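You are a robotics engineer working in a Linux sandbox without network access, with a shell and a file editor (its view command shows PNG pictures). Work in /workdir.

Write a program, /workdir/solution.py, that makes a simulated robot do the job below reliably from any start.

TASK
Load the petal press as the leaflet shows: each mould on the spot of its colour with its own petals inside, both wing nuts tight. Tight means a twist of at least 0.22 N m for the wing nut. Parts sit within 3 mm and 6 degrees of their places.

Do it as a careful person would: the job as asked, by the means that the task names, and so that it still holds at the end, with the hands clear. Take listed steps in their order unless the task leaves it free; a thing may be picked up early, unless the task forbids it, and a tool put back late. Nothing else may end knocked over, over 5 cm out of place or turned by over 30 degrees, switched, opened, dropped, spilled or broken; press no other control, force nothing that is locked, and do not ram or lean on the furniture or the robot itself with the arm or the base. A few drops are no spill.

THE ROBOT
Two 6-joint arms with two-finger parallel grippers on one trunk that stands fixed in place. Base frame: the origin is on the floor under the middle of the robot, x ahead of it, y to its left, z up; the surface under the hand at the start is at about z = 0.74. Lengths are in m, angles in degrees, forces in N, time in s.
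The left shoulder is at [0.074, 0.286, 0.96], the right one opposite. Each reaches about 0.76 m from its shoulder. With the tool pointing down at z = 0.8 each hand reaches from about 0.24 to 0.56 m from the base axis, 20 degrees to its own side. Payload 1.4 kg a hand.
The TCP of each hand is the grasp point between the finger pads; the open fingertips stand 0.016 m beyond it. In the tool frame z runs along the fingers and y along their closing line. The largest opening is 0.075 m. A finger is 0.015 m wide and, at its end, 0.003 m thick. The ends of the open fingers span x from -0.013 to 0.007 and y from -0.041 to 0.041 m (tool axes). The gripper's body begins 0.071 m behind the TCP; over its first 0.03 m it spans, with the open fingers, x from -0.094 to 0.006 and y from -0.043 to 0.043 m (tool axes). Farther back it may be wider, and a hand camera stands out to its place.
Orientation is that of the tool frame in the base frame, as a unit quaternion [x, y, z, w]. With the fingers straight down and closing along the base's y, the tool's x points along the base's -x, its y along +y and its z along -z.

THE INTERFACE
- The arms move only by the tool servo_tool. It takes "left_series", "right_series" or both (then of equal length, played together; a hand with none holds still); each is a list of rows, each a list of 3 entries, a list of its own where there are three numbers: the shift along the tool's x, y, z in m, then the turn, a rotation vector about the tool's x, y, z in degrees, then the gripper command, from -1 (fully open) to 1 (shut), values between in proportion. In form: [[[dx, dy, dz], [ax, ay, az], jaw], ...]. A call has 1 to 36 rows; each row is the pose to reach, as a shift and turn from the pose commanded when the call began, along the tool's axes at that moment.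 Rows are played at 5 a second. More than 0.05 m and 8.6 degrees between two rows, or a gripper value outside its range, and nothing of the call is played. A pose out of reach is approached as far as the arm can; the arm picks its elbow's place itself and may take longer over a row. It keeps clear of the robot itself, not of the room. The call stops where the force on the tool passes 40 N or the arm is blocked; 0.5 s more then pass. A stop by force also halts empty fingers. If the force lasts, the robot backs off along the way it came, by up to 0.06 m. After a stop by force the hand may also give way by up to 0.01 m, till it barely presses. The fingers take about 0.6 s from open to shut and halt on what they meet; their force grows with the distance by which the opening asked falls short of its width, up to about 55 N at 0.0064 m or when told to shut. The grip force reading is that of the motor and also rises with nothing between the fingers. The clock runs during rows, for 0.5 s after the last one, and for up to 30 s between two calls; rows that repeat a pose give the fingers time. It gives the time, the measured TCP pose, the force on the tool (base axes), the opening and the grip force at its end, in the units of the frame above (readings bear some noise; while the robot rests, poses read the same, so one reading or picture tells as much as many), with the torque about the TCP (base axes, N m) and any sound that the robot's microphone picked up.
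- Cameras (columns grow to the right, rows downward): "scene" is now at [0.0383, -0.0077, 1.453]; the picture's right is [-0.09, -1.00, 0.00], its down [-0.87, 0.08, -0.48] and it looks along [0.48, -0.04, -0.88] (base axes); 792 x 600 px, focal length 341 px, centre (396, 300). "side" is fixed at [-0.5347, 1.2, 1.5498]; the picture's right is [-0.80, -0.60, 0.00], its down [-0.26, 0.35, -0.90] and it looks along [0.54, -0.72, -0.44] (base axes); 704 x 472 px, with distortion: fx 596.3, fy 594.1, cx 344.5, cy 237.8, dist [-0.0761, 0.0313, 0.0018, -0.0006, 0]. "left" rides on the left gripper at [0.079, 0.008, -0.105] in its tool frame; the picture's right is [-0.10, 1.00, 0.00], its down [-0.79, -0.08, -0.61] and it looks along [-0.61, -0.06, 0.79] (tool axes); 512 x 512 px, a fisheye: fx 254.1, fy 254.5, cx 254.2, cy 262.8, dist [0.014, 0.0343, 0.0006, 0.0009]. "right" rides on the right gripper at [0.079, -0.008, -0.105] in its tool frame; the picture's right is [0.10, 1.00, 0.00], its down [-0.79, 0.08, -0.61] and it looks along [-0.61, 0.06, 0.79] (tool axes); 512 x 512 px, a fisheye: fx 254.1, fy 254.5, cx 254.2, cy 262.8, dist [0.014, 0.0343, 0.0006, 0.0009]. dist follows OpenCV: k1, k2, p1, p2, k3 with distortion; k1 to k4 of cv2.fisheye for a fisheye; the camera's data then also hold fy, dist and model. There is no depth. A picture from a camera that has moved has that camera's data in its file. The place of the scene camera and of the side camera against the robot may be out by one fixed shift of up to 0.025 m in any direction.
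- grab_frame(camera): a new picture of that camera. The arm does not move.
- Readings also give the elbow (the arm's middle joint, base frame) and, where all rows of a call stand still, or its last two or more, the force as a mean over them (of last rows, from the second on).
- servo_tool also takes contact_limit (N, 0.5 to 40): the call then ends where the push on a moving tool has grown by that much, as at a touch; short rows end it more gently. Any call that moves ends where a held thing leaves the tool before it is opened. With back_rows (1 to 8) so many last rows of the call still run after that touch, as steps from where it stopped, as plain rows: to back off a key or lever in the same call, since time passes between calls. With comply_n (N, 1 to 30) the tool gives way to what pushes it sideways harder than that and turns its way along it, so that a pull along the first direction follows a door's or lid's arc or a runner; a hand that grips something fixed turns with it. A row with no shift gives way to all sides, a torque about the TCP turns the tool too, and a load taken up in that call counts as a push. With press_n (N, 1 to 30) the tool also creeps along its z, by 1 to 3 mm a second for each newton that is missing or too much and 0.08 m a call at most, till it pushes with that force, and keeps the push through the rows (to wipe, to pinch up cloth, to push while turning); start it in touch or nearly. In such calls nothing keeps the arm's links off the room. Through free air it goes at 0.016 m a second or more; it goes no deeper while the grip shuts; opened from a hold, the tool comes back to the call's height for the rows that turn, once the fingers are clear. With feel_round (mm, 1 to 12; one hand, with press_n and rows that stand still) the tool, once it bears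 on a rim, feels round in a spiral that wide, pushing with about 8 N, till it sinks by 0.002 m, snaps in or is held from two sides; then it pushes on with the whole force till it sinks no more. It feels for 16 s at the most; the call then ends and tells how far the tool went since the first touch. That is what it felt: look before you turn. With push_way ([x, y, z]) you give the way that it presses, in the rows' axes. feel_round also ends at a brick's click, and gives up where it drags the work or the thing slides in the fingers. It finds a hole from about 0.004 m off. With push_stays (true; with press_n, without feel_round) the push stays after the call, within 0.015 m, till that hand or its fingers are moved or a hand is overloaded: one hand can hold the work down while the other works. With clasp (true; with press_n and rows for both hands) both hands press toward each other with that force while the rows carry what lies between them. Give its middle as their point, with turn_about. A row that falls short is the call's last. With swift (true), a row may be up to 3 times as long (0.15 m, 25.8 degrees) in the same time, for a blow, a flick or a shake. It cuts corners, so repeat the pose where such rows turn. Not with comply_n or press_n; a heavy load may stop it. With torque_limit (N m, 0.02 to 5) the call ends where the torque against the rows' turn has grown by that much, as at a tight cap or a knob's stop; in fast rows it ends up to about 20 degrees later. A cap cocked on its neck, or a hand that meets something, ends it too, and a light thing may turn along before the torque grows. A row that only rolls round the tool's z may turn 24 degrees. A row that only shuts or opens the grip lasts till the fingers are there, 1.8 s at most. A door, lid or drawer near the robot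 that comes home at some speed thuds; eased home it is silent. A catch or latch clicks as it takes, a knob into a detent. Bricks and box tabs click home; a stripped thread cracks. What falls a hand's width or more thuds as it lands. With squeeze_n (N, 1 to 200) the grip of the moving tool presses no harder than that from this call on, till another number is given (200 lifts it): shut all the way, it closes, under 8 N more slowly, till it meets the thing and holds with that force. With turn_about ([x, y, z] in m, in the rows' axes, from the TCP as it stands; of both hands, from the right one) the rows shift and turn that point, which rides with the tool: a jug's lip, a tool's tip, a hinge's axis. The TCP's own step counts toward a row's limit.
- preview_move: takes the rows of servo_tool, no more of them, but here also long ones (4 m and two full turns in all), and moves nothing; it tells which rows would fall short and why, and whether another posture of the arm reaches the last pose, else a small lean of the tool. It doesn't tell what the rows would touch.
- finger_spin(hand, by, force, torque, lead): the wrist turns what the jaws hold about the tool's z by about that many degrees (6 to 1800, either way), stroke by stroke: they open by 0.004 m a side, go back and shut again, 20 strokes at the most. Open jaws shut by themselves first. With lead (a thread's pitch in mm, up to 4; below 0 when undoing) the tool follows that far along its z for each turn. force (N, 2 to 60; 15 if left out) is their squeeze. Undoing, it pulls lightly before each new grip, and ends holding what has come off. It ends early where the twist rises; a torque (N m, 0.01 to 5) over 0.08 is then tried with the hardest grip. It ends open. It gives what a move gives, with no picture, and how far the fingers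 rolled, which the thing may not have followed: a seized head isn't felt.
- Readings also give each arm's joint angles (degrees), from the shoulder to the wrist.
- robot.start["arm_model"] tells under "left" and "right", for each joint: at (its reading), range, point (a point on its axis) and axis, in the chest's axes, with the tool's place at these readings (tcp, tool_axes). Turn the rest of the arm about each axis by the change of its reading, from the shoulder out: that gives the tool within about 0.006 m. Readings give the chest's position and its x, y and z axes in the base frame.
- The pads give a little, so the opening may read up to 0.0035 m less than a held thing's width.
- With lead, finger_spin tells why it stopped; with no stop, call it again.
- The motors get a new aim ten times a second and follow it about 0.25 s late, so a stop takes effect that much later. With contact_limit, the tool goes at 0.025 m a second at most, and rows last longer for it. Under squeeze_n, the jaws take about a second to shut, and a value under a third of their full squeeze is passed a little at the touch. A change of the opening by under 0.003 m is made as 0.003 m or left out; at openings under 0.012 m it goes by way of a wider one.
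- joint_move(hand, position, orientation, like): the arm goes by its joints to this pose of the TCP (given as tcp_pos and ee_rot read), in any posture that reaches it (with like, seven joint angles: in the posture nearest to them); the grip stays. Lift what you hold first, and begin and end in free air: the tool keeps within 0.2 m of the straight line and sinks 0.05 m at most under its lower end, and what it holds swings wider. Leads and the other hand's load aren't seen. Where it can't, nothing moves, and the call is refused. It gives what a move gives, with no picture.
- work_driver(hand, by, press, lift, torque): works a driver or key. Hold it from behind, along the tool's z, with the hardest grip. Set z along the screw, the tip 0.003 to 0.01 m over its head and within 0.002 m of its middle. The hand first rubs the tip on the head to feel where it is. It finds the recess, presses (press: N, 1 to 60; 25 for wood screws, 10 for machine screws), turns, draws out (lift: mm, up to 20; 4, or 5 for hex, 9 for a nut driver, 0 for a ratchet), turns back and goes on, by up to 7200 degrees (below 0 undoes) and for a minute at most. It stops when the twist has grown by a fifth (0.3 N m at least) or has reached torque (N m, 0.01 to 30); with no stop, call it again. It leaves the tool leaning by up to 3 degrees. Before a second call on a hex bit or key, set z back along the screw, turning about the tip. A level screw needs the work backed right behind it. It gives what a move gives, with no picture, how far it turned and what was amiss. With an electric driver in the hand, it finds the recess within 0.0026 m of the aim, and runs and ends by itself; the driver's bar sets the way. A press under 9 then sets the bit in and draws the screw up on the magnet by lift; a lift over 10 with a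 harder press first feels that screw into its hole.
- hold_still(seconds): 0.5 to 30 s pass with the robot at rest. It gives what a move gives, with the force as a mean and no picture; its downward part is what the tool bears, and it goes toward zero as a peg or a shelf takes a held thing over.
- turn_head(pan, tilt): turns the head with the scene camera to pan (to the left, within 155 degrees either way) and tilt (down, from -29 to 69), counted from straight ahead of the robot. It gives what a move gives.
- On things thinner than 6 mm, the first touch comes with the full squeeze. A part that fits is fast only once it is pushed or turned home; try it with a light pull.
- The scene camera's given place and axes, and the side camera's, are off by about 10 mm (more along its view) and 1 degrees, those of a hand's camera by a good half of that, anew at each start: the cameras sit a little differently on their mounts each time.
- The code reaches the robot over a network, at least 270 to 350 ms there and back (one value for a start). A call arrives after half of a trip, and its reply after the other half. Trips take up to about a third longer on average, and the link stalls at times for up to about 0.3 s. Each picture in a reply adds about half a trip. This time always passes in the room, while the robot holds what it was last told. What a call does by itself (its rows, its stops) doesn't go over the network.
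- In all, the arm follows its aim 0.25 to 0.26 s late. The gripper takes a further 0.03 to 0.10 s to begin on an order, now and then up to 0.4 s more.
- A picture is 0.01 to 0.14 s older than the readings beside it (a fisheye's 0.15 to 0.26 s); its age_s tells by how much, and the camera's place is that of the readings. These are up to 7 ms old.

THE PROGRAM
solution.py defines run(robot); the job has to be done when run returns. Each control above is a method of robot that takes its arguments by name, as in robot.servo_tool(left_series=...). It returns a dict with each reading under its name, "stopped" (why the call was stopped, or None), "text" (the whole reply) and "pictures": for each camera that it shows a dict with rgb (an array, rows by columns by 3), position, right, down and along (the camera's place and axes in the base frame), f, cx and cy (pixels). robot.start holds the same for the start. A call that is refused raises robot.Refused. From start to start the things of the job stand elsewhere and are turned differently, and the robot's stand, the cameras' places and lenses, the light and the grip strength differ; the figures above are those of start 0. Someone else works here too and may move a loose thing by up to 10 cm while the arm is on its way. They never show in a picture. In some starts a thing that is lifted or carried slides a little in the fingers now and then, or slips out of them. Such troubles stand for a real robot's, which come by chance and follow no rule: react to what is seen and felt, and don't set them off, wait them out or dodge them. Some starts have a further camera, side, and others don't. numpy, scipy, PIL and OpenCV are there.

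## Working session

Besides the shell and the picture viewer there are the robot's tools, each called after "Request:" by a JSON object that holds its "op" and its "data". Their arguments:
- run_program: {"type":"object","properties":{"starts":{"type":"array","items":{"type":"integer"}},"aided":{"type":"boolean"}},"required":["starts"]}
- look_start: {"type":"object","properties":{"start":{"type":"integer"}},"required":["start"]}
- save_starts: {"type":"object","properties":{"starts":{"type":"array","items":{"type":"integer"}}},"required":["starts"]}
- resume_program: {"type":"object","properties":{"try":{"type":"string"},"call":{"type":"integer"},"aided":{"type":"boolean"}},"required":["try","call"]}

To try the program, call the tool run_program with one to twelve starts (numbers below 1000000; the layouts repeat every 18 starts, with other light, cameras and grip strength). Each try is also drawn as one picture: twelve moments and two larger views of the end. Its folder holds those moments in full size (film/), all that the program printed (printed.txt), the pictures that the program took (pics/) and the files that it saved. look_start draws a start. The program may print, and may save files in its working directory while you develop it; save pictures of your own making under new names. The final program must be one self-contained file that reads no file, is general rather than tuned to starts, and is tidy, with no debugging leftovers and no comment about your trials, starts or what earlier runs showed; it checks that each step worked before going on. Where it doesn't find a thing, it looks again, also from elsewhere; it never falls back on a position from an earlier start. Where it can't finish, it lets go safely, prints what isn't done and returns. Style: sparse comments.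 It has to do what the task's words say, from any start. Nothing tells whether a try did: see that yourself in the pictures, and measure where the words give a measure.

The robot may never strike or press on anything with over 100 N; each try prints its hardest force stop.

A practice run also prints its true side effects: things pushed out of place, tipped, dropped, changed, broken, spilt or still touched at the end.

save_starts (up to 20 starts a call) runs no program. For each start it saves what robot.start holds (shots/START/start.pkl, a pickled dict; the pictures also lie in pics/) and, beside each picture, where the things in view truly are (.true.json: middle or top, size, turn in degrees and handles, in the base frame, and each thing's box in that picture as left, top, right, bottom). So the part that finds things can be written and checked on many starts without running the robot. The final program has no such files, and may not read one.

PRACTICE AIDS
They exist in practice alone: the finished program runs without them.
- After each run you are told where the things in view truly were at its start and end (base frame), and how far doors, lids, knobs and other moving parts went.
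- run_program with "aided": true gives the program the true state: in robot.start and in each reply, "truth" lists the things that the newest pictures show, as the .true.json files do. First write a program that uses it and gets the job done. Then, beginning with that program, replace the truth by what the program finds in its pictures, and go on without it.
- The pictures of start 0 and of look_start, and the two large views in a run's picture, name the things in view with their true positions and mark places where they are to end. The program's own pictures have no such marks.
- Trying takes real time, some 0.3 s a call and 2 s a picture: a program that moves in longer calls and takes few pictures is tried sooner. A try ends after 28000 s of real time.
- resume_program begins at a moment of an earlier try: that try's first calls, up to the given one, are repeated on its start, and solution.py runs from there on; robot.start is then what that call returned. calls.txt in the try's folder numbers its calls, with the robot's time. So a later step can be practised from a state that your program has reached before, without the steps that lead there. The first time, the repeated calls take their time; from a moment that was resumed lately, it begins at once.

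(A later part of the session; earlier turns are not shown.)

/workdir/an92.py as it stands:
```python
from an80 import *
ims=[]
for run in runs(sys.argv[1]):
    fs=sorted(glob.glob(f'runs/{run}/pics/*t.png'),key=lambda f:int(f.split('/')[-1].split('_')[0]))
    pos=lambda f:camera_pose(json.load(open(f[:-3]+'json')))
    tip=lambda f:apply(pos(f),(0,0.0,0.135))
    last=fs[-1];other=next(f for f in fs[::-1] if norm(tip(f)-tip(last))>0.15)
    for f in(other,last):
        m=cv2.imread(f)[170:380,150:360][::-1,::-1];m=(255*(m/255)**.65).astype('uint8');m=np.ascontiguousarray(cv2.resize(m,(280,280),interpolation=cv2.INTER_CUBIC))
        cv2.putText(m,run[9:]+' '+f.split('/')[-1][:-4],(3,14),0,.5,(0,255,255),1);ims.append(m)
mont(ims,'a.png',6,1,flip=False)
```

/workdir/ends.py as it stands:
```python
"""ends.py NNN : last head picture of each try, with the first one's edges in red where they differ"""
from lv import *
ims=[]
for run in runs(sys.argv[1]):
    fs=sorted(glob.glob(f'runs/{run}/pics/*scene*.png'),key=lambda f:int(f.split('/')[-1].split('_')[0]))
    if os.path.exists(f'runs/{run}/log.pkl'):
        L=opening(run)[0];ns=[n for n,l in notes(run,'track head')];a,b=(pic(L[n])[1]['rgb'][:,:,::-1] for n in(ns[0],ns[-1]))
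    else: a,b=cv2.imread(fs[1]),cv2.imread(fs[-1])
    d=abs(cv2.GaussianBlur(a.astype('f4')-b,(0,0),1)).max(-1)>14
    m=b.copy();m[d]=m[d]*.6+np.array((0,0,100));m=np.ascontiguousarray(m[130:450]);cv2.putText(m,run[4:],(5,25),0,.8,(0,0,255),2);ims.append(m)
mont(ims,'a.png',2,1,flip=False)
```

Request:
{"op": "run_program", "data": {"starts": [40014,41007,42016,43009,44002,45013,46023,47010,48013,49009,50008]}}

```text
start 40014: the program ran to its end; ended at 2160 s after 785 calls; force stops 0; side effects: none; picture: runs/026_start40014/film.png
truly, at the start (base frame, m): petal press base middle [0.415, -0.099, 0.782], turned -89.0 degrees; white lower mould middle [0.468, 0.199, 0.753], turned -45.0 degrees; cosmos petal stack middle [0.421, -0.358, 0.759], turned -82.0 degrees; white mould lid middle [0.557, 0.192, 0.747], turned -143.0 degrees; blue lower mould middle [0.431, 0.101, 0.753], turned 27.0 degrees; rose petal stack middle [0.438, -0.46, 0.759], turned -82.0 degrees; blue mould lid middle [0.388, 0.358, 0.747], turned -47.0 degrees; teal lower mould middle [0.494, 0.293, 0.753], turned 92.0 degrees; poppy petal stack middle [0.415, -0.306, 0.759], turned -82.0 degrees; teal mould lid middle [0.373, 0.212, 0.747], turned -62.0 degrees; yellow lower mould middle [0.338, 0.122, 0.753], turned -98.0 degrees; lily petal stack middle [0.429, -0.409, 0.759], turned -82.0 degrees; yellow mould lid middle [0.313, 0.347, 0.747], turned -3.0 degrees; clamp bar middle [0.333, -0.123, 0.747], turned -90.0 degrees; stop sleeve middle [0.279, -0.285, 0.757], turned 20.0 degrees; thick washer middle [0.326, -0.309, 0.743], turned -65.0 degrees
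truly, at the end (base frame, m): petal press base middle [0.415, -0.099, 0.782], turned -89.0 degrees; white lower mould middle [0.413, -0.026, 0.769], turned -89.0 degrees; cosmos petal stack middle [0.413, -0.026, 0.771], turned -91.0 degrees; white mould lid middle [0.414, -0.026, 0.782], turned -89.0 degrees; blue lower mould middle [0.414, -0.075, 0.769], turned -89.0 degrees; rose petal stack middle [0.416, -0.076, 0.771], turned -89.0 degrees; blue mould lid middle [0.414, -0.076, 0.782], turned -89.0 degrees; teal lower mould middle [0.415, -0.125, 0.769], turned -89.0 degrees; poppy petal stack middle [0.416, -0.125, 0.771], turned -88.0 degrees; teal mould lid middle [0.415, -0.125, 0.782], turned -89.0 degrees; yellow lower mould middle [0.417, -0.174, 0.769], turned -89.0 degrees; lily petal stack middle [0.418, -0.174, 0.771], turned -89.0 degrees; yellow mould lid middle [0.417, -0.174, 0.782], turned -89.0 degrees; clamp bar middle [0.415, -0.099, 0.797], turned -89.0 degrees; stop sleeve middle [0.412, 0.024, 0.773], turned -129.0 degrees; thick washer middle [0.412, 0.024, 0.806], turned -127.0 degrees
sleeve 2 is not as it was
The press is loaded and tight.

start 41007: the program ran to its end; ended at 2577 s after 930 calls; force stops 0; side effects: none; picture: runs/026_start41007/film.png
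truly, at the start (base frame, m): petal press base middle [0.4, -0.15, 0.782], turned -90.0 degrees; white lower mould middle [0.487, 0.3, 0.753], turned 155.0 degrees; cosmos petal stack middle [0.303, -0.422, 0.759], turned -74.0 degrees; white mould lid middle [0.29, -0.231, 0.747], turned -20.0 degrees; blue lower mould middle [0.4, 0.035, 0.753], turned -94.0 degrees; rose petal stack middle [0.333, -0.522, 0.759], turned -74.0 degrees; blue mould lid middle [0.34, 0.298, 0.747], turned -76.0 degrees; teal lower mould middle [0.44, 0.214, 0.753], turned 158.0 degrees; poppy petal stack middle [0.291, -0.372, 0.759], turned -74.0 degrees; teal mould lid middle [0.495, 0.114, 0.747], turned -153.0 degrees; yellow lower mould middle [0.387, 0.136, 0.753], turned -88.0 degrees; lily petal stack middle [0.318, -0.472, 0.759], turned -74.0 degrees; yellow mould lid middle [0.308, 0.088, 0.747], turned -140.0 degrees; clamp bar middle [0.234, 0.021, 0.747], turned -90.0 degrees; stop sleeve middle [0.315, -0.154, 0.757], turned -32.0 degrees; thick washer middle [0.218, -0.474, 0.743], turned 43.0 degrees
truly, at the end (base frame, m): petal press base middle [0.4, -0.15, 0.782], turned -90.0 degrees; white lower mould middle [0.4, -0.076, 0.769], turned -90.0 degrees; cosmos petal stack middle [0.401, -0.076, 0.771], turned -89.0 degrees; white mould lid middle [0.401, -0.076, 0.782], turned -90.0 degrees; blue lower mould middle [0.4, -0.125, 0.769], turned -90.0 degrees; rose petal stack middle [0.401, -0.126, 0.771], turned -90.0 degrees; blue mould lid middle [0.4, -0.125, 0.782], turned -90.0 degrees; teal lower mould middle [0.4, -0.175, 0.769], turned -90.0 degrees; poppy petal stack middle [0.402, -0.175, 0.771], turned -87.0 degrees; teal mould lid middle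 [0.4, -0.176, 0.782], turned -90.0 degrees; yellow lower mould middle [0.4, -0.224, 0.769], turned -90.0 degrees; lily petal stack middle [0.401, -0.225, 0.771], turned -90.0 degrees; yellow mould lid middle [0.4, -0.223, 0.782], turned -90.0 degrees; clamp bar middle [0.399, -0.15, 0.797], turned -90.0 degrees; stop sleeve middle [0.4, -0.026, 0.773], turned 149.0 degrees; thick washer middle [0.4, -0.027, 0.806], turned 108.0 degrees
nut 1 does not go in
The press is loaded and tight.

start 42016: the program ran to its end; ended at 2385 s after 833 calls; force stops 0; side effects: none; picture: runs/026_start42016/film.png
truly, at the start (base frame, m): petal press base middle [0.408, -0.109, 0.782], turned -89.0 degrees; white lower mould middle [0.491, 0.115, 0.753], turned -69.0 degrees; cosmos petal stack middle [0.34, -0.365, 0.759], turned -83.0 degrees; white mould lid middle [0.268, 0.258, 0.747], turned 170.0 degrees; blue lower mould middle [0.408, 0.106, 0.753], turned -97.0 degrees; rose petal stack middle [0.355, -0.468, 0.759], turned -83.0 degrees; blue mould lid middle [0.235, 0.359, 0.747], turned -22.0 degrees; teal lower mould middle [0.523, 0.258, 0.753], turned -117.0 degrees; poppy petal stack middle [0.335, -0.313, 0.759], turned -83.0 degrees; teal mould lid middle [0.292, 0.155, 0.747], turned 125.0 degrees; yellow lower mould middle [0.317, 0.353, 0.753], turned -44.0 degrees; lily petal stack middle [0.348, -0.416, 0.759], turned -83.0 degrees; yellow mould lid middle [0.416, 0.198, 0.747], turned 6.0 degrees; clamp bar middle [0.262, -0.126, 0.747], turned -92.0 degrees; stop sleeve middle [0.248, -0.502, 0.757], turned -48.0 degrees; thick washer middle [0.318, -0.178, 0.743], turned 46.0 degrees
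truly, at the end (base frame, m): petal press base middle [0.408, -0.109, 0.782], turned -89.0 degrees; white lower mould middle [0.407, -0.036, 0.769], turned -90.0 degrees; cosmos petal stack middle [0.407, -0.037, 0.771], turned -90.0 degrees; white mould lid middle [0.407, -0.036, 0.782], turned -90.0 degrees; blue lower mould middle [0.407, -0.085, 0.769], turned -90.0 degrees; rose petal stack middle [0.409, -0.085, 0.771], turned -90.0 degrees; blue mould lid middle [0.407, -0.085, 0.782], turned -90.0 degrees; teal lower mould middle [0.407, -0.134, 0.769], turned -89.0 degrees; poppy petal stack middle [0.408, -0.135, 0.771], turned -89.0 degrees; teal mould lid middle [0.407, -0.135, 0.782], turned -90.0 degrees; yellow lower mould middle [0.408, -0.184, 0.769], turned -90.0 degrees; lily petal stack middle [0.407, -0.185, 0.771], turned -91.0 degrees; yellow mould lid middle [0.408, -0.185, 0.782], turned -90.0 degrees; clamp bar middle [0.408, -0.109, 0.797], turned -90.0 degrees; stop sleeve middle [0.409, -0.233, 0.773], turned 130.0 degrees; thick washer middle [0.408, -0.233, 0.806], turned 61.0 degrees
white lid is not as it was
the right arm stopped in row 6 (right hand): the held thing left the tool; the commanded pose is now the measured one
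nut 2 is not as it was
The press is loaded and tight.

start 43009: the program ran to its end; ended at 3030 s after 1130 calls; force stops 0; side effects: none; picture: runs/026_start43009/film.png
truly, at the start (base frame, m): petal press base middle [0.508, -0.094, 0.782], turned -88.0 degrees; white lower mould middle [0.69, 0.231, 0.753], turned -164.0 degrees; cosmos petal stack middle [0.537, -0.353, 0.759], turned -86.0 degrees; white mould lid middle [0.603, 0.352, 0.747], turned 159.0 degrees; blue lower mould middle [0.566, 0.115, 0.753], turned -132.0 degrees; rose petal stack middle [0.547, -0.456, 0.759], turned -86.0 degrees; blue mould lid middle [0.497, 0.338, 0.747], turned 49.0 degrees; teal lower mould middle [0.395, 0.324, 0.753], turned -176.0 degrees; poppy petal stack middle [0.535, -0.301, 0.759], turned -86.0 degrees; teal mould lid middle [0.415, 0.121, 0.747], turned -49.0 degrees; yellow lower mould middle [0.696, 0.129, 0.753], turned -174.0 degrees; lily petal stack middle [0.542, -0.404, 0.759], turned -86.0 degrees; yellow mould lid middle [0.481, 0.254, 0.747], turned 147.0 degrees; clamp bar middle [0.408, -0.113, 0.747], turned 94.0 degrees; stop sleeve middle [0.39, -0.405, 0.757], turned 0.0 degrees; thick washer middle [0.466, -0.49, 0.743], turned -72.0 degrees
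truly, at the end (base frame, m): petal press base middle [0.508, -0.094, 0.782], turned -88.0 degrees; white lower mould middle [0.506, -0.021, 0.769], turned -88.0 degrees; cosmos petal stack middle [0.506, -0.02, 0.771], turned -89.0 degrees; white mould lid middle [0.506, -0.02, 0.782], turned -88.0 degrees; blue lower mould middle [0.507, -0.07, 0.769], turned -88.0 degrees; rose petal stack middle [0.508, -0.07, 0.771], turned -88.0 degrees; blue mould lid middle [0.507, -0.07, 0.782], turned -88.0 degrees; teal lower mould middle [0.509, -0.119, 0.769], turned -89.0 degrees; poppy petal stack middle [0.511, -0.119, 0.771], turned -88.0 degrees; teal mould lid middle [0.509, -0.119, 0.782], turned -89.0 degrees; yellow lower mould middle [0.51, -0.169, 0.769], turned -89.0 degrees; lily petal stack middle [0.511, -0.168, 0.771], turned -89.0 degrees; yellow mould lid middle [0.511, -0.169, 0.782], turned -89.0 degrees; clamp bar middle [0.507, -0.094, 0.797], turned 92.0 degrees; stop sleeve middle [0.512, -0.218, 0.773], turned 3.0 degrees; thick washer middle [0.504, 0.029, 0.806], turned -160.0 degrees
yellow lid does not go in
The press is loaded and tight.

start 44002: the program ran to its end; ended at 2907 s after 1069 calls; force stops 1, the hardest at 40 N; side effects: none; picture: runs/026_start44002/film.png
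truly, at the start (base frame, m): petal press base middle [0.474, -0.161, 0.782], turned -87.0 degrees; white lower mould middle [0.503, 0.151, 0.753], turned -89.0 degrees; cosmos petal stack middle [0.493, -0.41, 0.759], turned -93.0 degrees; white mould lid middle [0.636, 0.148, 0.747], turned -154.0 degrees; blue lower mould middle [0.477, 0.052, 0.753], turned -103.0 degrees; rose petal stack middle [0.49, -0.514, 0.759], turned -93.0 degrees; blue mould lid middle [0.619, 0.255, 0.747], turned -154.0 degrees; teal lower mould middle [0.443, 0.3, 0.753], turned 29.0 degrees; poppy petal stack middle [0.497, -0.358, 0.759], turned -93.0 degrees; teal mould lid middle [0.369, 0.103, 0.747], turned -68.0 degrees; yellow lower mould middle [0.415, 0.183, 0.753], turned 3.0 degrees; lily petal stack middle [0.491, -0.462, 0.759], turned -93.0 degrees; yellow mould lid middle [0.335, 0.202, 0.747], turned 90.0 degrees; clamp bar middle [0.348, -0.144, 0.747], turned -95.0 degrees; stop sleeve middle [0.388, -0.511, 0.757], turned 95.0 degrees; thick washer middle [0.409, -0.555, 0.743], turned -166.0 degrees
truly, at the end (base frame, m): petal press base middle [0.474, -0.161, 0.782], turned -87.0 degrees; white lower mould middle [0.471, -0.087, 0.769], turned -87.0 degrees; cosmos petal stack middle [0.47, -0.086, 0.771], turned -86.0 degrees; white mould lid middle [0.471, -0.087, 0.782], turned -87.0 degrees; blue lower mould middle [0.472, -0.136, 0.769], turned -87.0 degrees; rose petal stack middle [0.474, -0.136, 0.771], turned -87.0 degrees; blue mould lid middle [0.472, -0.137, 0.782], turned -87.0 degrees; teal lower mould middle [0.476, -0.186, 0.769], turned -87.0 degrees; poppy petal stack middle [0.477, -0.185, 0.771], turned -87.0 degrees; teal mould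 lid middle [0.476, -0.186, 0.782], turned -87.0 degrees; yellow lower mould middle [0.479, -0.235, 0.769], turned -87.0 degrees; lily petal stack middle [0.48, -0.235, 0.771], turned -87.0 degrees; yellow mould lid middle [0.479, -0.235, 0.782], turned -87.0 degrees; clamp bar middle [0.474, -0.161, 0.797], turned -87.0 degrees; stop sleeve middle [0.481, -0.285, 0.773], turned 144.0 degrees; thick washer middle [0.467, -0.038, 0.806], turned -81.0 degrees
the fingers do not get round blue lower mould
blue lower mould has slipped out
the right arm stopped in row 9 (right hand): the force on the tool passed its limit at 40 N (the readings are from after the stop); the commanded pose is now the measured one
The press is loaded and tight.

start 45013: the program ran to its end; ended at 2346 s after 829 calls; force stops 0; side effects: none; picture: runs/026_start45013/film.png
truly, at the start (base frame, m): petal press base middle [0.496, 0.042, 0.782], turned -94.0 degrees; white lower mould middle [0.51, 0.45, 0.753], turned 93.0 degrees; cosmos petal stack middle [0.486, -0.213, 0.759], turned -89.0 degrees; white mould lid middle [0.365, 0.258, 0.747], turned -98.0 degrees; blue lower mould middle [0.513, 0.246, 0.753], turned 13.0 degrees; rose petal stack middle [0.489, -0.317, 0.759], turned -89.0 degrees; blue mould lid middle [0.373, 0.494, 0.747], turned -113.0 degrees; teal lower mould middle [0.595, 0.339, 0.753], turned 180.0 degrees; poppy petal stack middle [0.486, -0.161, 0.759], turned -89.0 degrees; teal mould lid middle [0.349, 0.393, 0.747], turned 89.0 degrees; yellow lower mould middle [0.49, 0.334, 0.753], turned -15.0 degrees; lily petal stack middle [0.487, -0.265, 0.759], turned -89.0 degrees; yellow mould lid middle [0.607, 0.459, 0.747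], turned 35.0 degrees; clamp bar middle [0.403, 0.053, 0.747], turned 89.0 degrees; stop sleeve middle [0.418, -0.116, 0.757], turned 179.0 degrees; thick washer middle [0.359, -0.22, 0.743], turned -74.0 degrees
truly, at the end (base frame, m): petal press base middle [0.496, 0.042, 0.782], turned -94.0 degrees; white lower mould middle [0.501, 0.116, 0.769], turned -94.0 degrees; cosmos petal stack middle [0.501, 0.116, 0.771], turned -96.0 degrees; white mould lid middle [0.501, 0.116, 0.782], turned -94.0 degrees; blue lower mould middle [0.497, 0.067, 0.769], turned -94.0 degrees; rose petal stack middle [0.498, 0.065, 0.771], turned -93.0 degrees; blue mould lid middle [0.497, 0.066, 0.782], turned -95.0 degrees; teal lower mould middle [0.493, 0.018, 0.769], turned -94.0 degrees; poppy petal stack middle [0.494, 0.018, 0.771], turned -96.0 degrees; teal mould lid middle [0.494, 0.018, 0.782], turned -94.0 degrees; yellow lower mould middle [0.49, -0.031, 0.769], turned -94.0 degrees; lily petal stack middle [0.49, -0.031, 0.771], turned -92.0 degrees; yellow mould lid middle [0.489, -0.032, 0.782], turned -94.0 degrees; clamp bar middle [0.496, 0.043, 0.797], turned 86.0 degrees; stop sleeve middle [0.505, 0.166, 0.773], turned -141.0 degrees; thick washer middle [0.487, -0.081, 0.806], turned 136.0 degrees
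The press is loaded and tight.

start 46023: the program ran to its end; ended at 2145 s after 783 calls; force stops 0; side effects: none; picture: runs/026_start46023/film.png
truly, at the start (base frame, m): petal press base middle [0.417, -0.168, 0.782], turned -92.0 degrees; white lower mould middle [0.459, 0.038, 0.753], turned -120.0 degrees; cosmos petal stack middle [0.499, -0.47, 0.759], turned -113.0 degrees; white mould lid middle [0.383, 0.137, 0.747], turned -109.0 degrees; blue lower mould middle [0.279, -0.164, 0.753], turned 167.0 degrees; rose petal stack middle [0.459, -0.567, 0.759], turned -113.0 degrees; blue mould lid middle [0.41, 0.268, 0.747], turned -82.0 degrees; teal lower mould middle [0.581, 0.125, 0.753], turned -79.0 degrees; poppy petal stack middle [0.52, -0.423, 0.759], turned -113.0 degrees; teal mould lid middle [0.325, 0.299, 0.747], turned -29.0 degrees; yellow lower mould middle [0.546, 0.248, 0.753], turned 143.0 degrees; lily petal stack middle [0.479, -0.518, 0.759], turned -113.0 degrees; yellow mould lid middle [0.383, 0.03, 0.747], turned 2.0 degrees; clamp bar middle [0.335, -0.17, 0.747], turned -90.0 degrees; stop sleeve middle [0.359, -0.349, 0.757], turned -78.0 degrees; thick washer middle [0.309, -0.479, 0.743], turned 179.0 degrees
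truly, at the end (base frame, m): petal press base middle [0.417, -0.168, 0.782], turned -92.0 degrees; white lower mould middle [0.42, -0.094, 0.769], turned -92.0 degrees; cosmos petal stack middle [0.42, -0.094, 0.771], turned -93.0 degrees; white mould lid middle [0.419, -0.094, 0.782], turned -93.0 degrees; blue lower mould middle [0.418, -0.144, 0.769], turned -92.0 degrees; rose petal stack middle [0.419, -0.144, 0.771], turned -91.0 degrees; blue mould lid middle [0.418, -0.145, 0.782], turned -92.0 degrees; teal lower mould middle [0.417, -0.194, 0.769], turned -92.0 degrees; poppy petal stack middle [0.419, -0.194, 0.771], turned -92.0 degrees; teal mould lid middle [0.417, -0.193, 0.782], turned -92.0 degrees; yellow lower mould middle [0.415, -0.242, 0.769], turned -92.0 degrees; lily petal stack middle [0.416, -0.242, 0.771], turned -92.0 degrees; yellow mould lid middle [0.414, -0.243, 0.782], turned -91.0 degrees; clamp bar middle [0.417, -0.169, 0.797], turned -92.0 degrees; stop sleeve middle [0.413, -0.293, 0.773], turned 86.0 degrees; thick washer middle [0.412, -0.292, 0.806], turned 10.0 degrees
The press is loaded and tight.

start 47010: the program ran to its end; ended at 2332 s after 839 calls; force stops 0; side effects: none; picture: runs/026_start47010/film.png
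truly, at the start (base frame, m): petal press base middle [0.381, -0.108, 0.782], turned -94.0 degrees; white lower mould middle [0.405, 0.117, 0.753], turned -172.0 degrees; cosmos petal stack middle [0.407, -0.374, 0.759], turned -90.0 degrees; white mould lid middle [0.535, 0.149, 0.747], turned 16.0 degrees; blue lower mould middle [0.309, 0.235, 0.753], turned -34.0 degrees; rose petal stack middle [0.407, -0.478, 0.759], turned -90.0 degrees; blue mould lid middle [0.294, 0.322, 0.747], turned 143.0 degrees; teal lower mould middle [0.423, 0.247, 0.753], turned 10.0 degrees; poppy petal stack middle [0.408, -0.322, 0.759], turned -90.0 degrees; teal mould lid middle [0.326, 0.141, 0.747], turned 162.0 degrees; yellow lower mould middle [0.245, 0.116, 0.753], turned 98.0 degrees; lily petal stack middle [0.407, -0.426, 0.759], turned -90.0 degrees; yellow mould lid middle [0.53, 0.232, 0.747], turned -131.0 degrees; clamp bar middle [0.273, -0.109, 0.747], turned -90.0 degrees; stop sleeve middle [0.267, -0.535, 0.757], turned -5.0 degrees; thick washer middle [0.326, -0.351, 0.743], turned 127.0 degrees
truly, at the end (base frame, m): petal press base middle [0.381, -0.108, 0.782], turned -94.0 degrees; white lower mould middle [0.386, -0.035, 0.769], turned -94.0 degrees; cosmos petal stack middle [0.386, -0.035, 0.771], turned -96.0 degrees; white mould lid middle [0.387, -0.035, 0.782], turned -95.0 degrees; blue lower mould middle [0.383, -0.084, 0.769], turned -95.0 degrees; rose petal stack middle [0.385, -0.085, 0.771], turned -95.0 degrees; blue mould lid middle [0.383, -0.085, 0.782], turned -95.0 degrees; teal lower mould middle [0.379, -0.133, 0.769], turned -95.0 degrees; poppy petal stack middle [0.381, -0.134, 0.771], turned -94.0 degrees; teal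 mould lid middle [0.38, -0.133, 0.782], turned -95.0 degrees; yellow lower mould middle [0.376, -0.182, 0.769], turned -94.0 degrees; lily petal stack middle [0.376, -0.181, 0.771], turned -94.0 degrees; yellow mould lid middle [0.376, -0.182, 0.782], turned -94.0 degrees; clamp bar middle [0.381, -0.108, 0.797], turned -94.0 degrees; stop sleeve middle [0.372, -0.232, 0.773], turned 140.0 degrees; thick washer middle [0.371, -0.232, 0.806], turned -149.0 degrees
The press is loaded and tight.

start 48013: the program ran to its end; ended at 2755 s after 1015 calls; force stops 0; side effects: none; picture: runs/026_start48013/film.png
truly, at the start (base frame, m): petal press base middle [0.508, -0.094, 0.782], turned -88.0 degrees; white lower mould middle [0.69, 0.231, 0.753], turned -164.0 degrees; cosmos petal stack middle [0.537, -0.353, 0.759], turned -86.0 degrees; white mould lid middle [0.603, 0.352, 0.747], turned 159.0 degrees; blue lower mould middle [0.566, 0.115, 0.753], turned -132.0 degrees; rose petal stack middle [0.547, -0.456, 0.759], turned -86.0 degrees; blue mould lid middle [0.497, 0.338, 0.747], turned 49.0 degrees; teal lower mould middle [0.395, 0.324, 0.753], turned -176.0 degrees; poppy petal stack middle [0.535, -0.301, 0.759], turned -86.0 degrees; teal mould lid middle [0.415, 0.121, 0.747], turned -49.0 degrees; yellow lower mould middle [0.696, 0.129, 0.753], turned -174.0 degrees; lily petal stack middle [0.542, -0.404, 0.759], turned -86.0 degrees; yellow mould lid middle [0.481, 0.254, 0.747], turned 147.0 degrees; clamp bar middle [0.408, -0.113, 0.747], turned 94.0 degrees; stop sleeve middle [0.39, -0.405, 0.757], turned 0.0 degrees; thick washer middle [0.466, -0.49, 0.743], turned -72.0 degrees
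truly, at the end (base frame, m): petal press base middle [0.508, -0.094, 0.782], turned -88.0 degrees; white lower mould middle [0.505, -0.02, 0.769], turned -88.0 degrees; cosmos petal stack middle [0.506, -0.02, 0.771], turned -90.0 degrees; white mould lid middle [0.505, -0.02, 0.782], turned -88.0 degrees; blue lower mould middle [0.507, -0.07, 0.769], turned -88.0 degrees; rose petal stack middle [0.509, -0.07, 0.771], turned -88.0 degrees; blue mould lid middle [0.507, -0.07, 0.782], turned -88.0 degrees; teal lower mould middle [0.508, -0.118, 0.769], turned -88.0 degrees; poppy petal stack middle [0.51, -0.119, 0.771], turned -88.0 degrees; teal mould lid middle [0.508, -0.118, 0.782], turned -88.0 degrees; yellow lower mould middle [0.51, -0.168, 0.769], turned -88.0 degrees; lily petal stack middle [0.509, -0.168, 0.771], turned -88.0 degrees; yellow mould lid middle [0.509, -0.168, 0.782], turned -89.0 degrees; clamp bar middle [0.508, -0.095, 0.797], turned 92.0 degrees; stop sleeve middle [0.511, -0.218, 0.773], turned 5.0 degrees; thick washer middle [0.505, 0.029, 0.806], turned -160.0 degrees
The press is loaded and tight.

start 49009: the program ran to its end; ended at 2679 s after 996 calls; force stops 0; side effects: none; picture: runs/026_start49009/film.png
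truly, at the start (base frame, m): petal press base middle [0.496, 0.042, 0.782], turned -94.0 degrees; white lower mould middle [0.51, 0.45, 0.753], turned 93.0 degrees; cosmos petal stack middle [0.486, -0.213, 0.759], turned -89.0 degrees; white mould lid middle [0.365, 0.258, 0.747], turned -98.0 degrees; blue lower mould middle [0.513, 0.246, 0.753], turned 13.0 degrees; rose petal stack middle [0.489, -0.317, 0.759], turned -89.0 degrees; blue mould lid middle [0.373, 0.494, 0.747], turned -113.0 degrees; teal lower mould middle [0.595, 0.339, 0.753], turned 180.0 degrees; poppy petal stack middle [0.486, -0.161, 0.759], turned -89.0 degrees; teal mould lid middle [0.349, 0.393, 0.747], turned 89.0 degrees; yellow lower mould middle [0.49, 0.334, 0.753], turned -15.0 degrees; lily petal stack middle [0.487, -0.265, 0.759], turned -89.0 degrees; yellow mould lid middle [0.607, 0.459, 0.747], turned 35.0 degrees; clamp bar middle [0.403, 0.053, 0.747], turned 89.0 degrees; stop sleeve middle [0.418, -0.116, 0.757], turned 179.0 degrees; thick washer middle [0.359, -0.22, 0.743], turned -74.0 degrees
truly, at the end (base frame, m): petal press base middle [0.496, 0.042, 0.782], turned -94.0 degrees; white lower mould middle [0.501, 0.117, 0.769], turned -94.0 degrees; cosmos petal stack middle [0.5, 0.116, 0.771], turned -96.0 degrees; white mould lid middle [0.501, 0.116, 0.782], turned -94.0 degrees; blue lower mould middle [0.498, 0.067, 0.769], turned -95.0 degrees; rose petal stack middle [0.5, 0.066, 0.771], turned -95.0 degrees; blue mould lid middle [0.497, 0.068, 0.782], turned -94.0 degrees; teal lower mould middle [0.494, 0.018, 0.769], turned -95.0 degrees; poppy petal stack middle [0.496, 0.017, 0.771], turned -97.0 degrees; teal mould lid middle [0.494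, 0.018, 0.782], turned -94.0 degrees; yellow lower mould middle [0.49, -0.032, 0.769], turned -94.0 degrees; lily petal stack middle [0.491, -0.032, 0.771], turned -93.0 degrees; yellow mould lid middle [0.49, -0.031, 0.782], turned -94.0 degrees; clamp bar middle [0.496, 0.042, 0.797], turned 86.0 degrees; stop sleeve middle [0.505, 0.166, 0.773], turned -143.0 degrees; thick washer middle [0.487, -0.082, 0.806], turned 145.0 degrees
teal lower mould is not as it was
white lid does not go in
the grip on washer 1 failed
The press is loaded and tight.

start 50008: the program ran to its end; ended at 2516 s after 875 calls; force stops 0; side effects: none; picture: runs/026_start50008/film.png
truly, at the start (base frame, m): petal press base middle [0.408, -0.109, 0.782], turned -89.0 degrees; white lower mould middle [0.491, 0.115, 0.753], turned -69.0 degrees; cosmos petal stack middle [0.34, -0.365, 0.759], turned -83.0 degrees; white mould lid middle [0.268, 0.258, 0.747], turned 170.0 degrees; blue lower mould middle [0.408, 0.106, 0.753], turned -97.0 degrees; rose petal stack middle [0.355, -0.468, 0.759], turned -83.0 degrees; blue mould lid middle [0.235, 0.359, 0.747], turned -22.0 degrees; teal lower mould middle [0.523, 0.258, 0.753], turned -117.0 degrees; poppy petal stack middle [0.335, -0.313, 0.759], turned -83.0 degrees; teal mould lid middle [0.292, 0.155, 0.747], turned 125.0 degrees; yellow lower mould middle [0.317, 0.353, 0.753], turned -44.0 degrees; lily petal stack middle [0.348, -0.416, 0.759], turned -83.0 degrees; yellow mould lid middle [0.416, 0.198, 0.747], turned 6.0 degrees; clamp bar middle [0.262, -0.126, 0.747], turned -92.0 degrees; stop sleeve middle [0.248, -0.502, 0.757], turned -48.0 degrees; thick washer middle [0.318, -0.178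, 0.743], turned 46.0 degrees
truly, at the end (base frame, m): petal press base middle [0.408, -0.109, 0.782], turned -89.0 degrees; white lower mould middle [0.408, -0.036, 0.769], turned -89.0 degrees; cosmos petal stack middle [0.407, -0.036, 0.771], turned -92.0 degrees; white mould lid middle [0.408, -0.036, 0.782], turned -89.0 degrees; blue lower mould middle [0.407, -0.084, 0.769], turned -89.0 degrees; rose petal stack middle [0.409, -0.084, 0.771], turned -89.0 degrees; blue mould lid middle [0.407, -0.084, 0.782], turned -89.0 degrees; teal lower mould middle [0.409, -0.134, 0.769], turned -90.0 degrees; poppy petal stack middle [0.41, -0.135, 0.771], turned -90.0 degrees; teal mould lid middle [0.409, -0.134, 0.782], turned -90.0 degrees; yellow lower mould middle [0.409, -0.183, 0.769], turned -89.0 degrees; lily petal stack middle [0.409, -0.183, 0.771], turned -89.0 degrees; yellow mould lid middle [0.408, -0.184, 0.782], turned -90.0 degrees; clamp bar middle [0.408, -0.11, 0.797], turned -89.0 degrees; stop sleeve middle [0.409, -0.234, 0.773], turned 132.0 degrees; thick washer middle [0.408, -0.234, 0.806], turned 62.0 degrees
yellow lower mould is not as it was
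the right arm stopped in row 9 (right hand): the held thing left the tool; the commanded pose is now the measured one
the fingers do not get round washer 1
nut 2 is not as it was
The press is loaded and tight.
```

```bash
cd /workdir && cmp solution.py final_025.py && echo same && python ends.py 026 && cp a.png ends026.png && python an92.py 026 && cp a.png nuts026.png && ls runs | grep ^026
```

```text
same
026_start40014
026_start41007
026_start42016
026_start43009
026_start44002
026_start45013
026_start46023
026_start47010
026_start48013
026_start49009
026_start50008
```

```bash
cd /workdir && cat runs/026_start44002/printed.txt | head -60; grep -n -i "force\b.*stop\|stopped\|40 N" runs/026_start44002/calls.txt | head -20; head -5 runs/026_start44002/calls.txt
```

```text
the fingers do not get round blue lower mould
blue lower mould has slipped out
the right arm stopped in row 9 (right hand): the force on the tool passed its limit at 40 N (the readings are from after the stop); the commanded pose is now the measured one
The press is loaded and tight.
1 2.5 s joint_move
2 4.4 s joint_move
3 5.8 s turn_head
4 6.2 s grab_frame
5 15.8 s servo_tool
```

View /workdir/ends026.png

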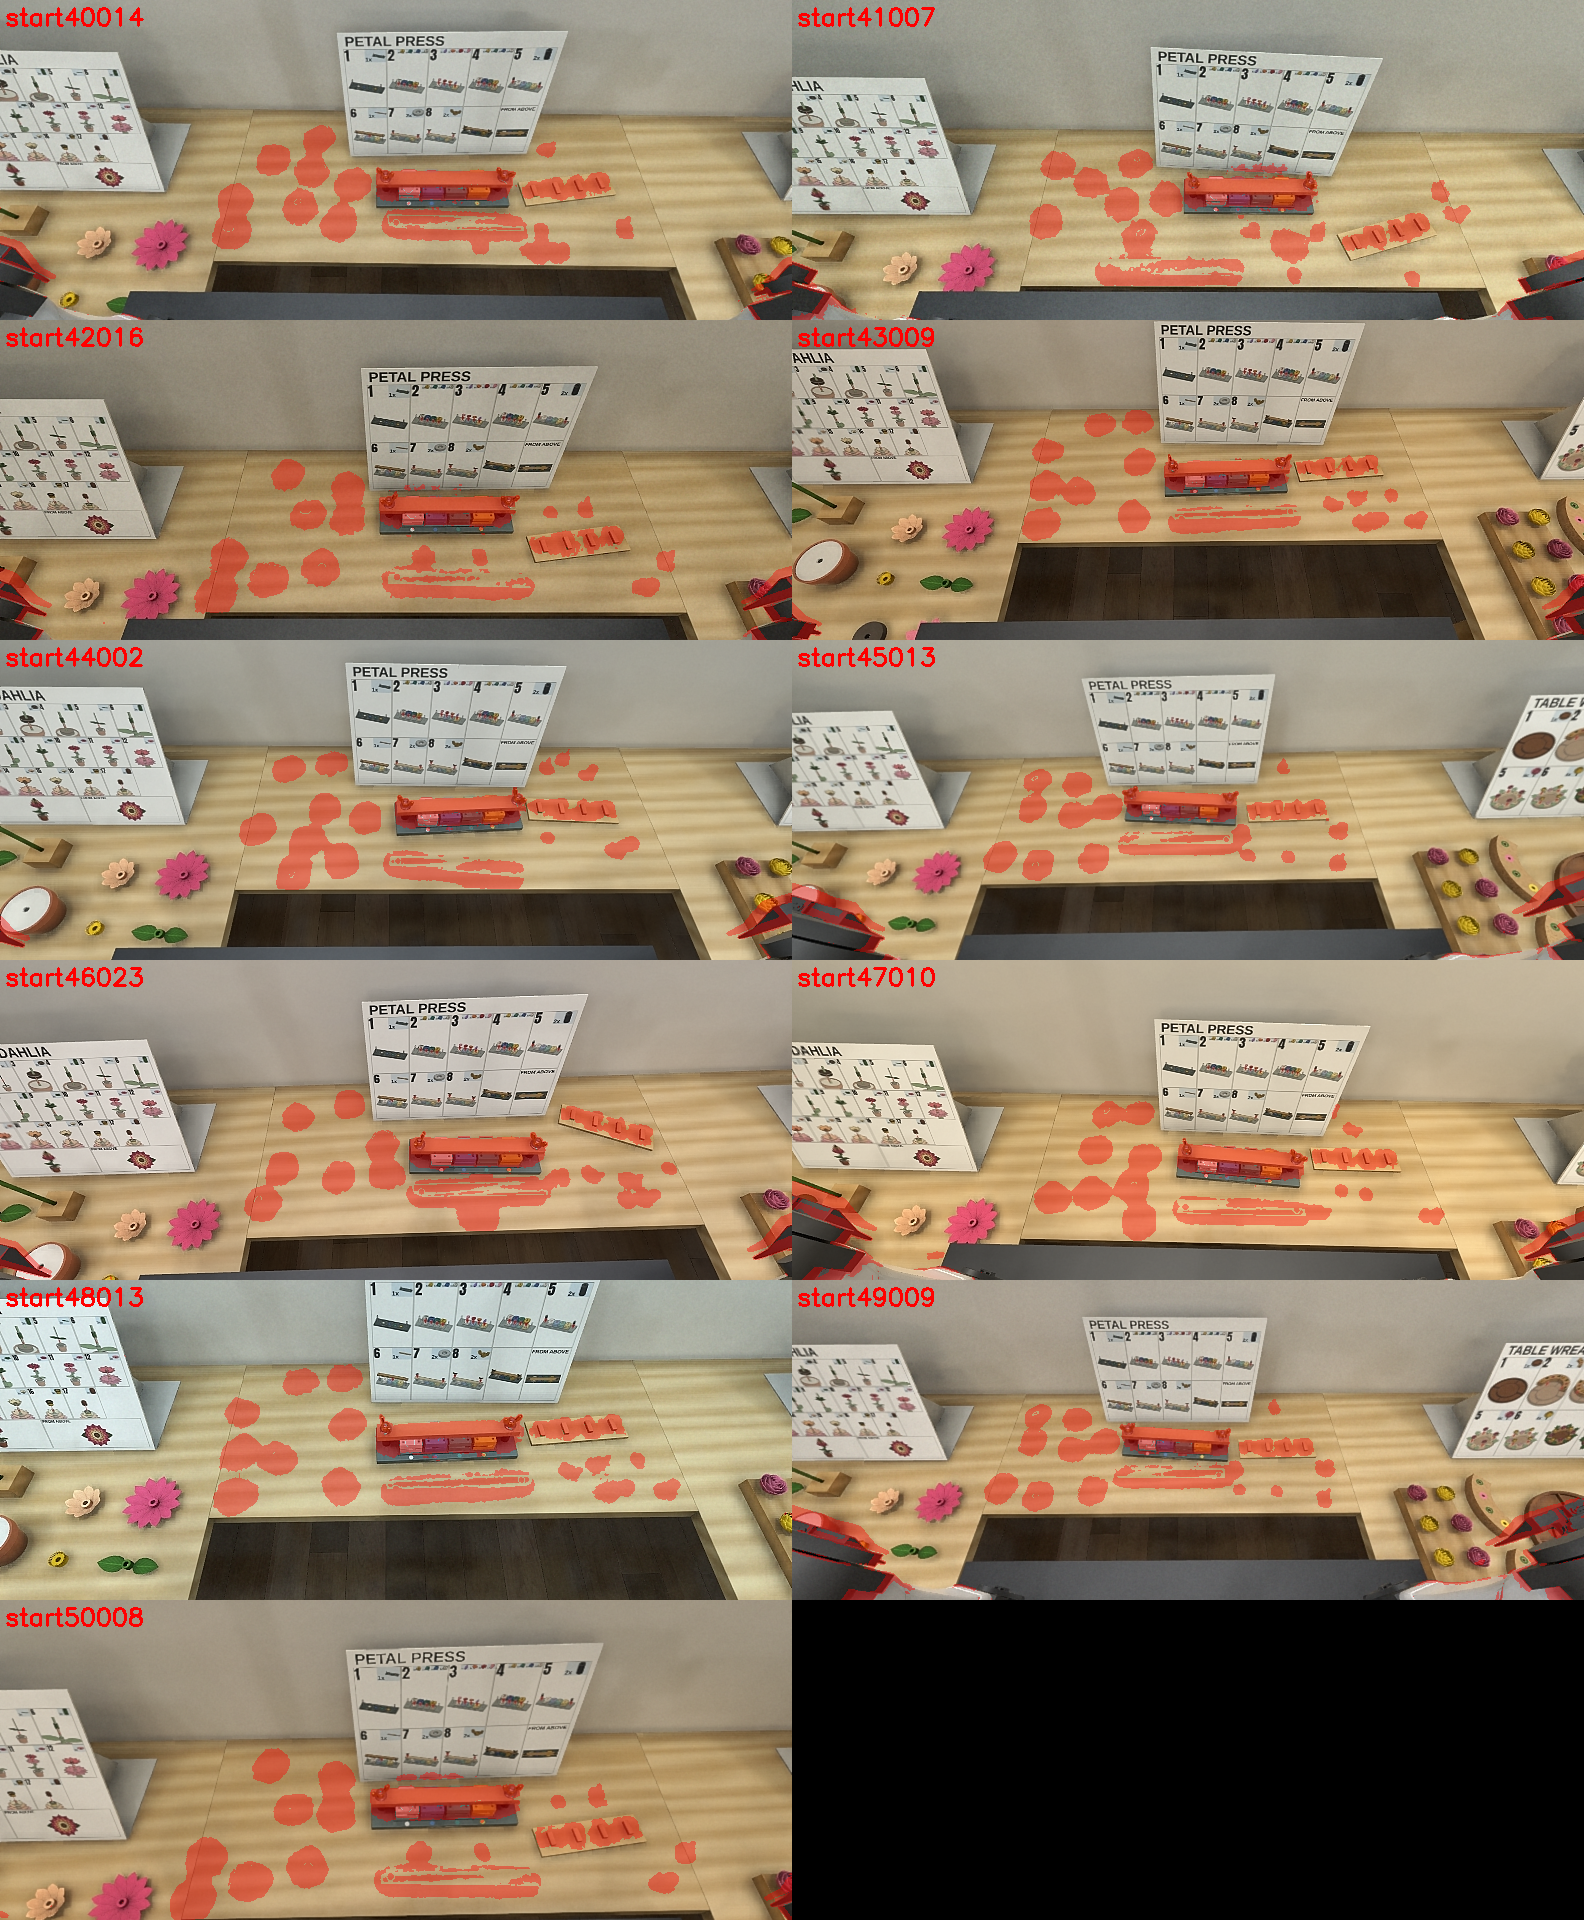

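View /workdir/nuts026.png

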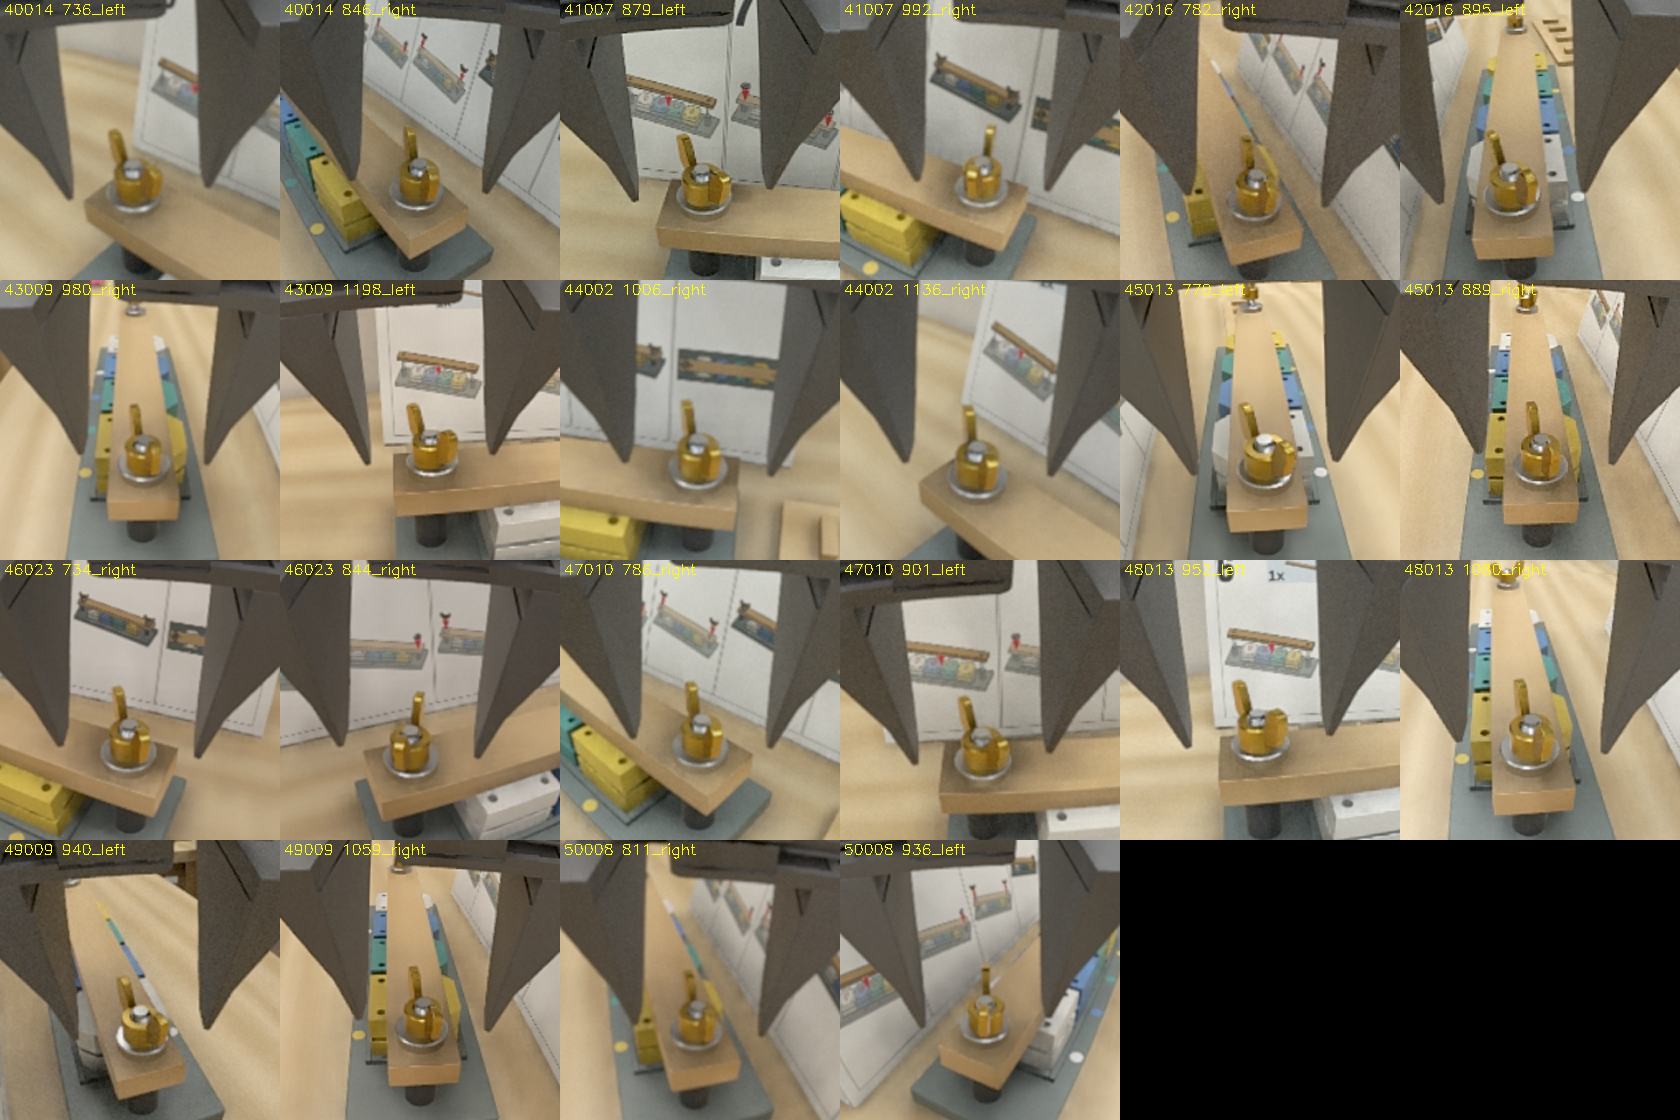

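```bash
cd /workdir && ls runs/026_start44002 runs/026_start44002/pics | head -120; wc -l runs/026_start44002/calls.txt
```

```text
runs/026_start44002:
calls.txt
film
film.png
pics
printed.txt
solution.py

runs/026_start44002/pics:
000_left.json
000_left.png
000_right.json
000_right.png
000_scene.json
000_scene.png
000_side.json
000_side.png
005_scene.json
005_scene.png
009_right.json
009_right.png
012_right.json
012_right.png
015_right.json
015_right.png
021_left.json
021_left.png
024_left.json
024_left.png
027_left.json
027_left.png
031_left.json
031_left.png
035_left.json
035_left.png
037_left.json
037_left.png
043_left.json
043_left.png
046_left.json
046_left.png
048_left.json
048_left.png
052_left.json
052_left.png
056_left.json
056_left.png
060_left.json
060_left.png
063_left.json
063_left.png
066_left.json
066_left.png
070_left.json
070_left.png
076_left.json
076_left.png
084_right.json
084_right.png
088_right.json
088_right.png
091_right.json
091_right.png
094_right.json
094_right.png
097_right.json
097_right.png
1006_right.json
1006_right.png
1009_right.json
1009_right.png
1012_right.json
1012_right.png
1016_right.json
1016_right.png
1019_right.json
1019_right.png
1023_right.json
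1023_right.png
1027_right.json
1027_right.png
102_right.json
102_right.png
1030_right.json
1030_right.png
1033_right.json
1033_right.png
1036_right.json
1036_right.png
1040_right.json
1040_right.png
1043_right.json
1043_right.png
1047_right.json
1047_right.png
104_right.json
104_right.png
1050_right.json
1050_right.png
1054_right.json
1054_right.png
1057_right.json
1057_right.png
1061_right.json
1061_right.png
1064_right.json
1064_right.png
1069_right.json
1069_right.png
1072_right.json
1072_right.png
1075_right.json
1075_right.png
1079_right.json
1079_right.png
107_right.json
107_right.png
1082_right.json
1082_right.png
1086_right.json
1069 runs/026_start44002/calls.txt
```

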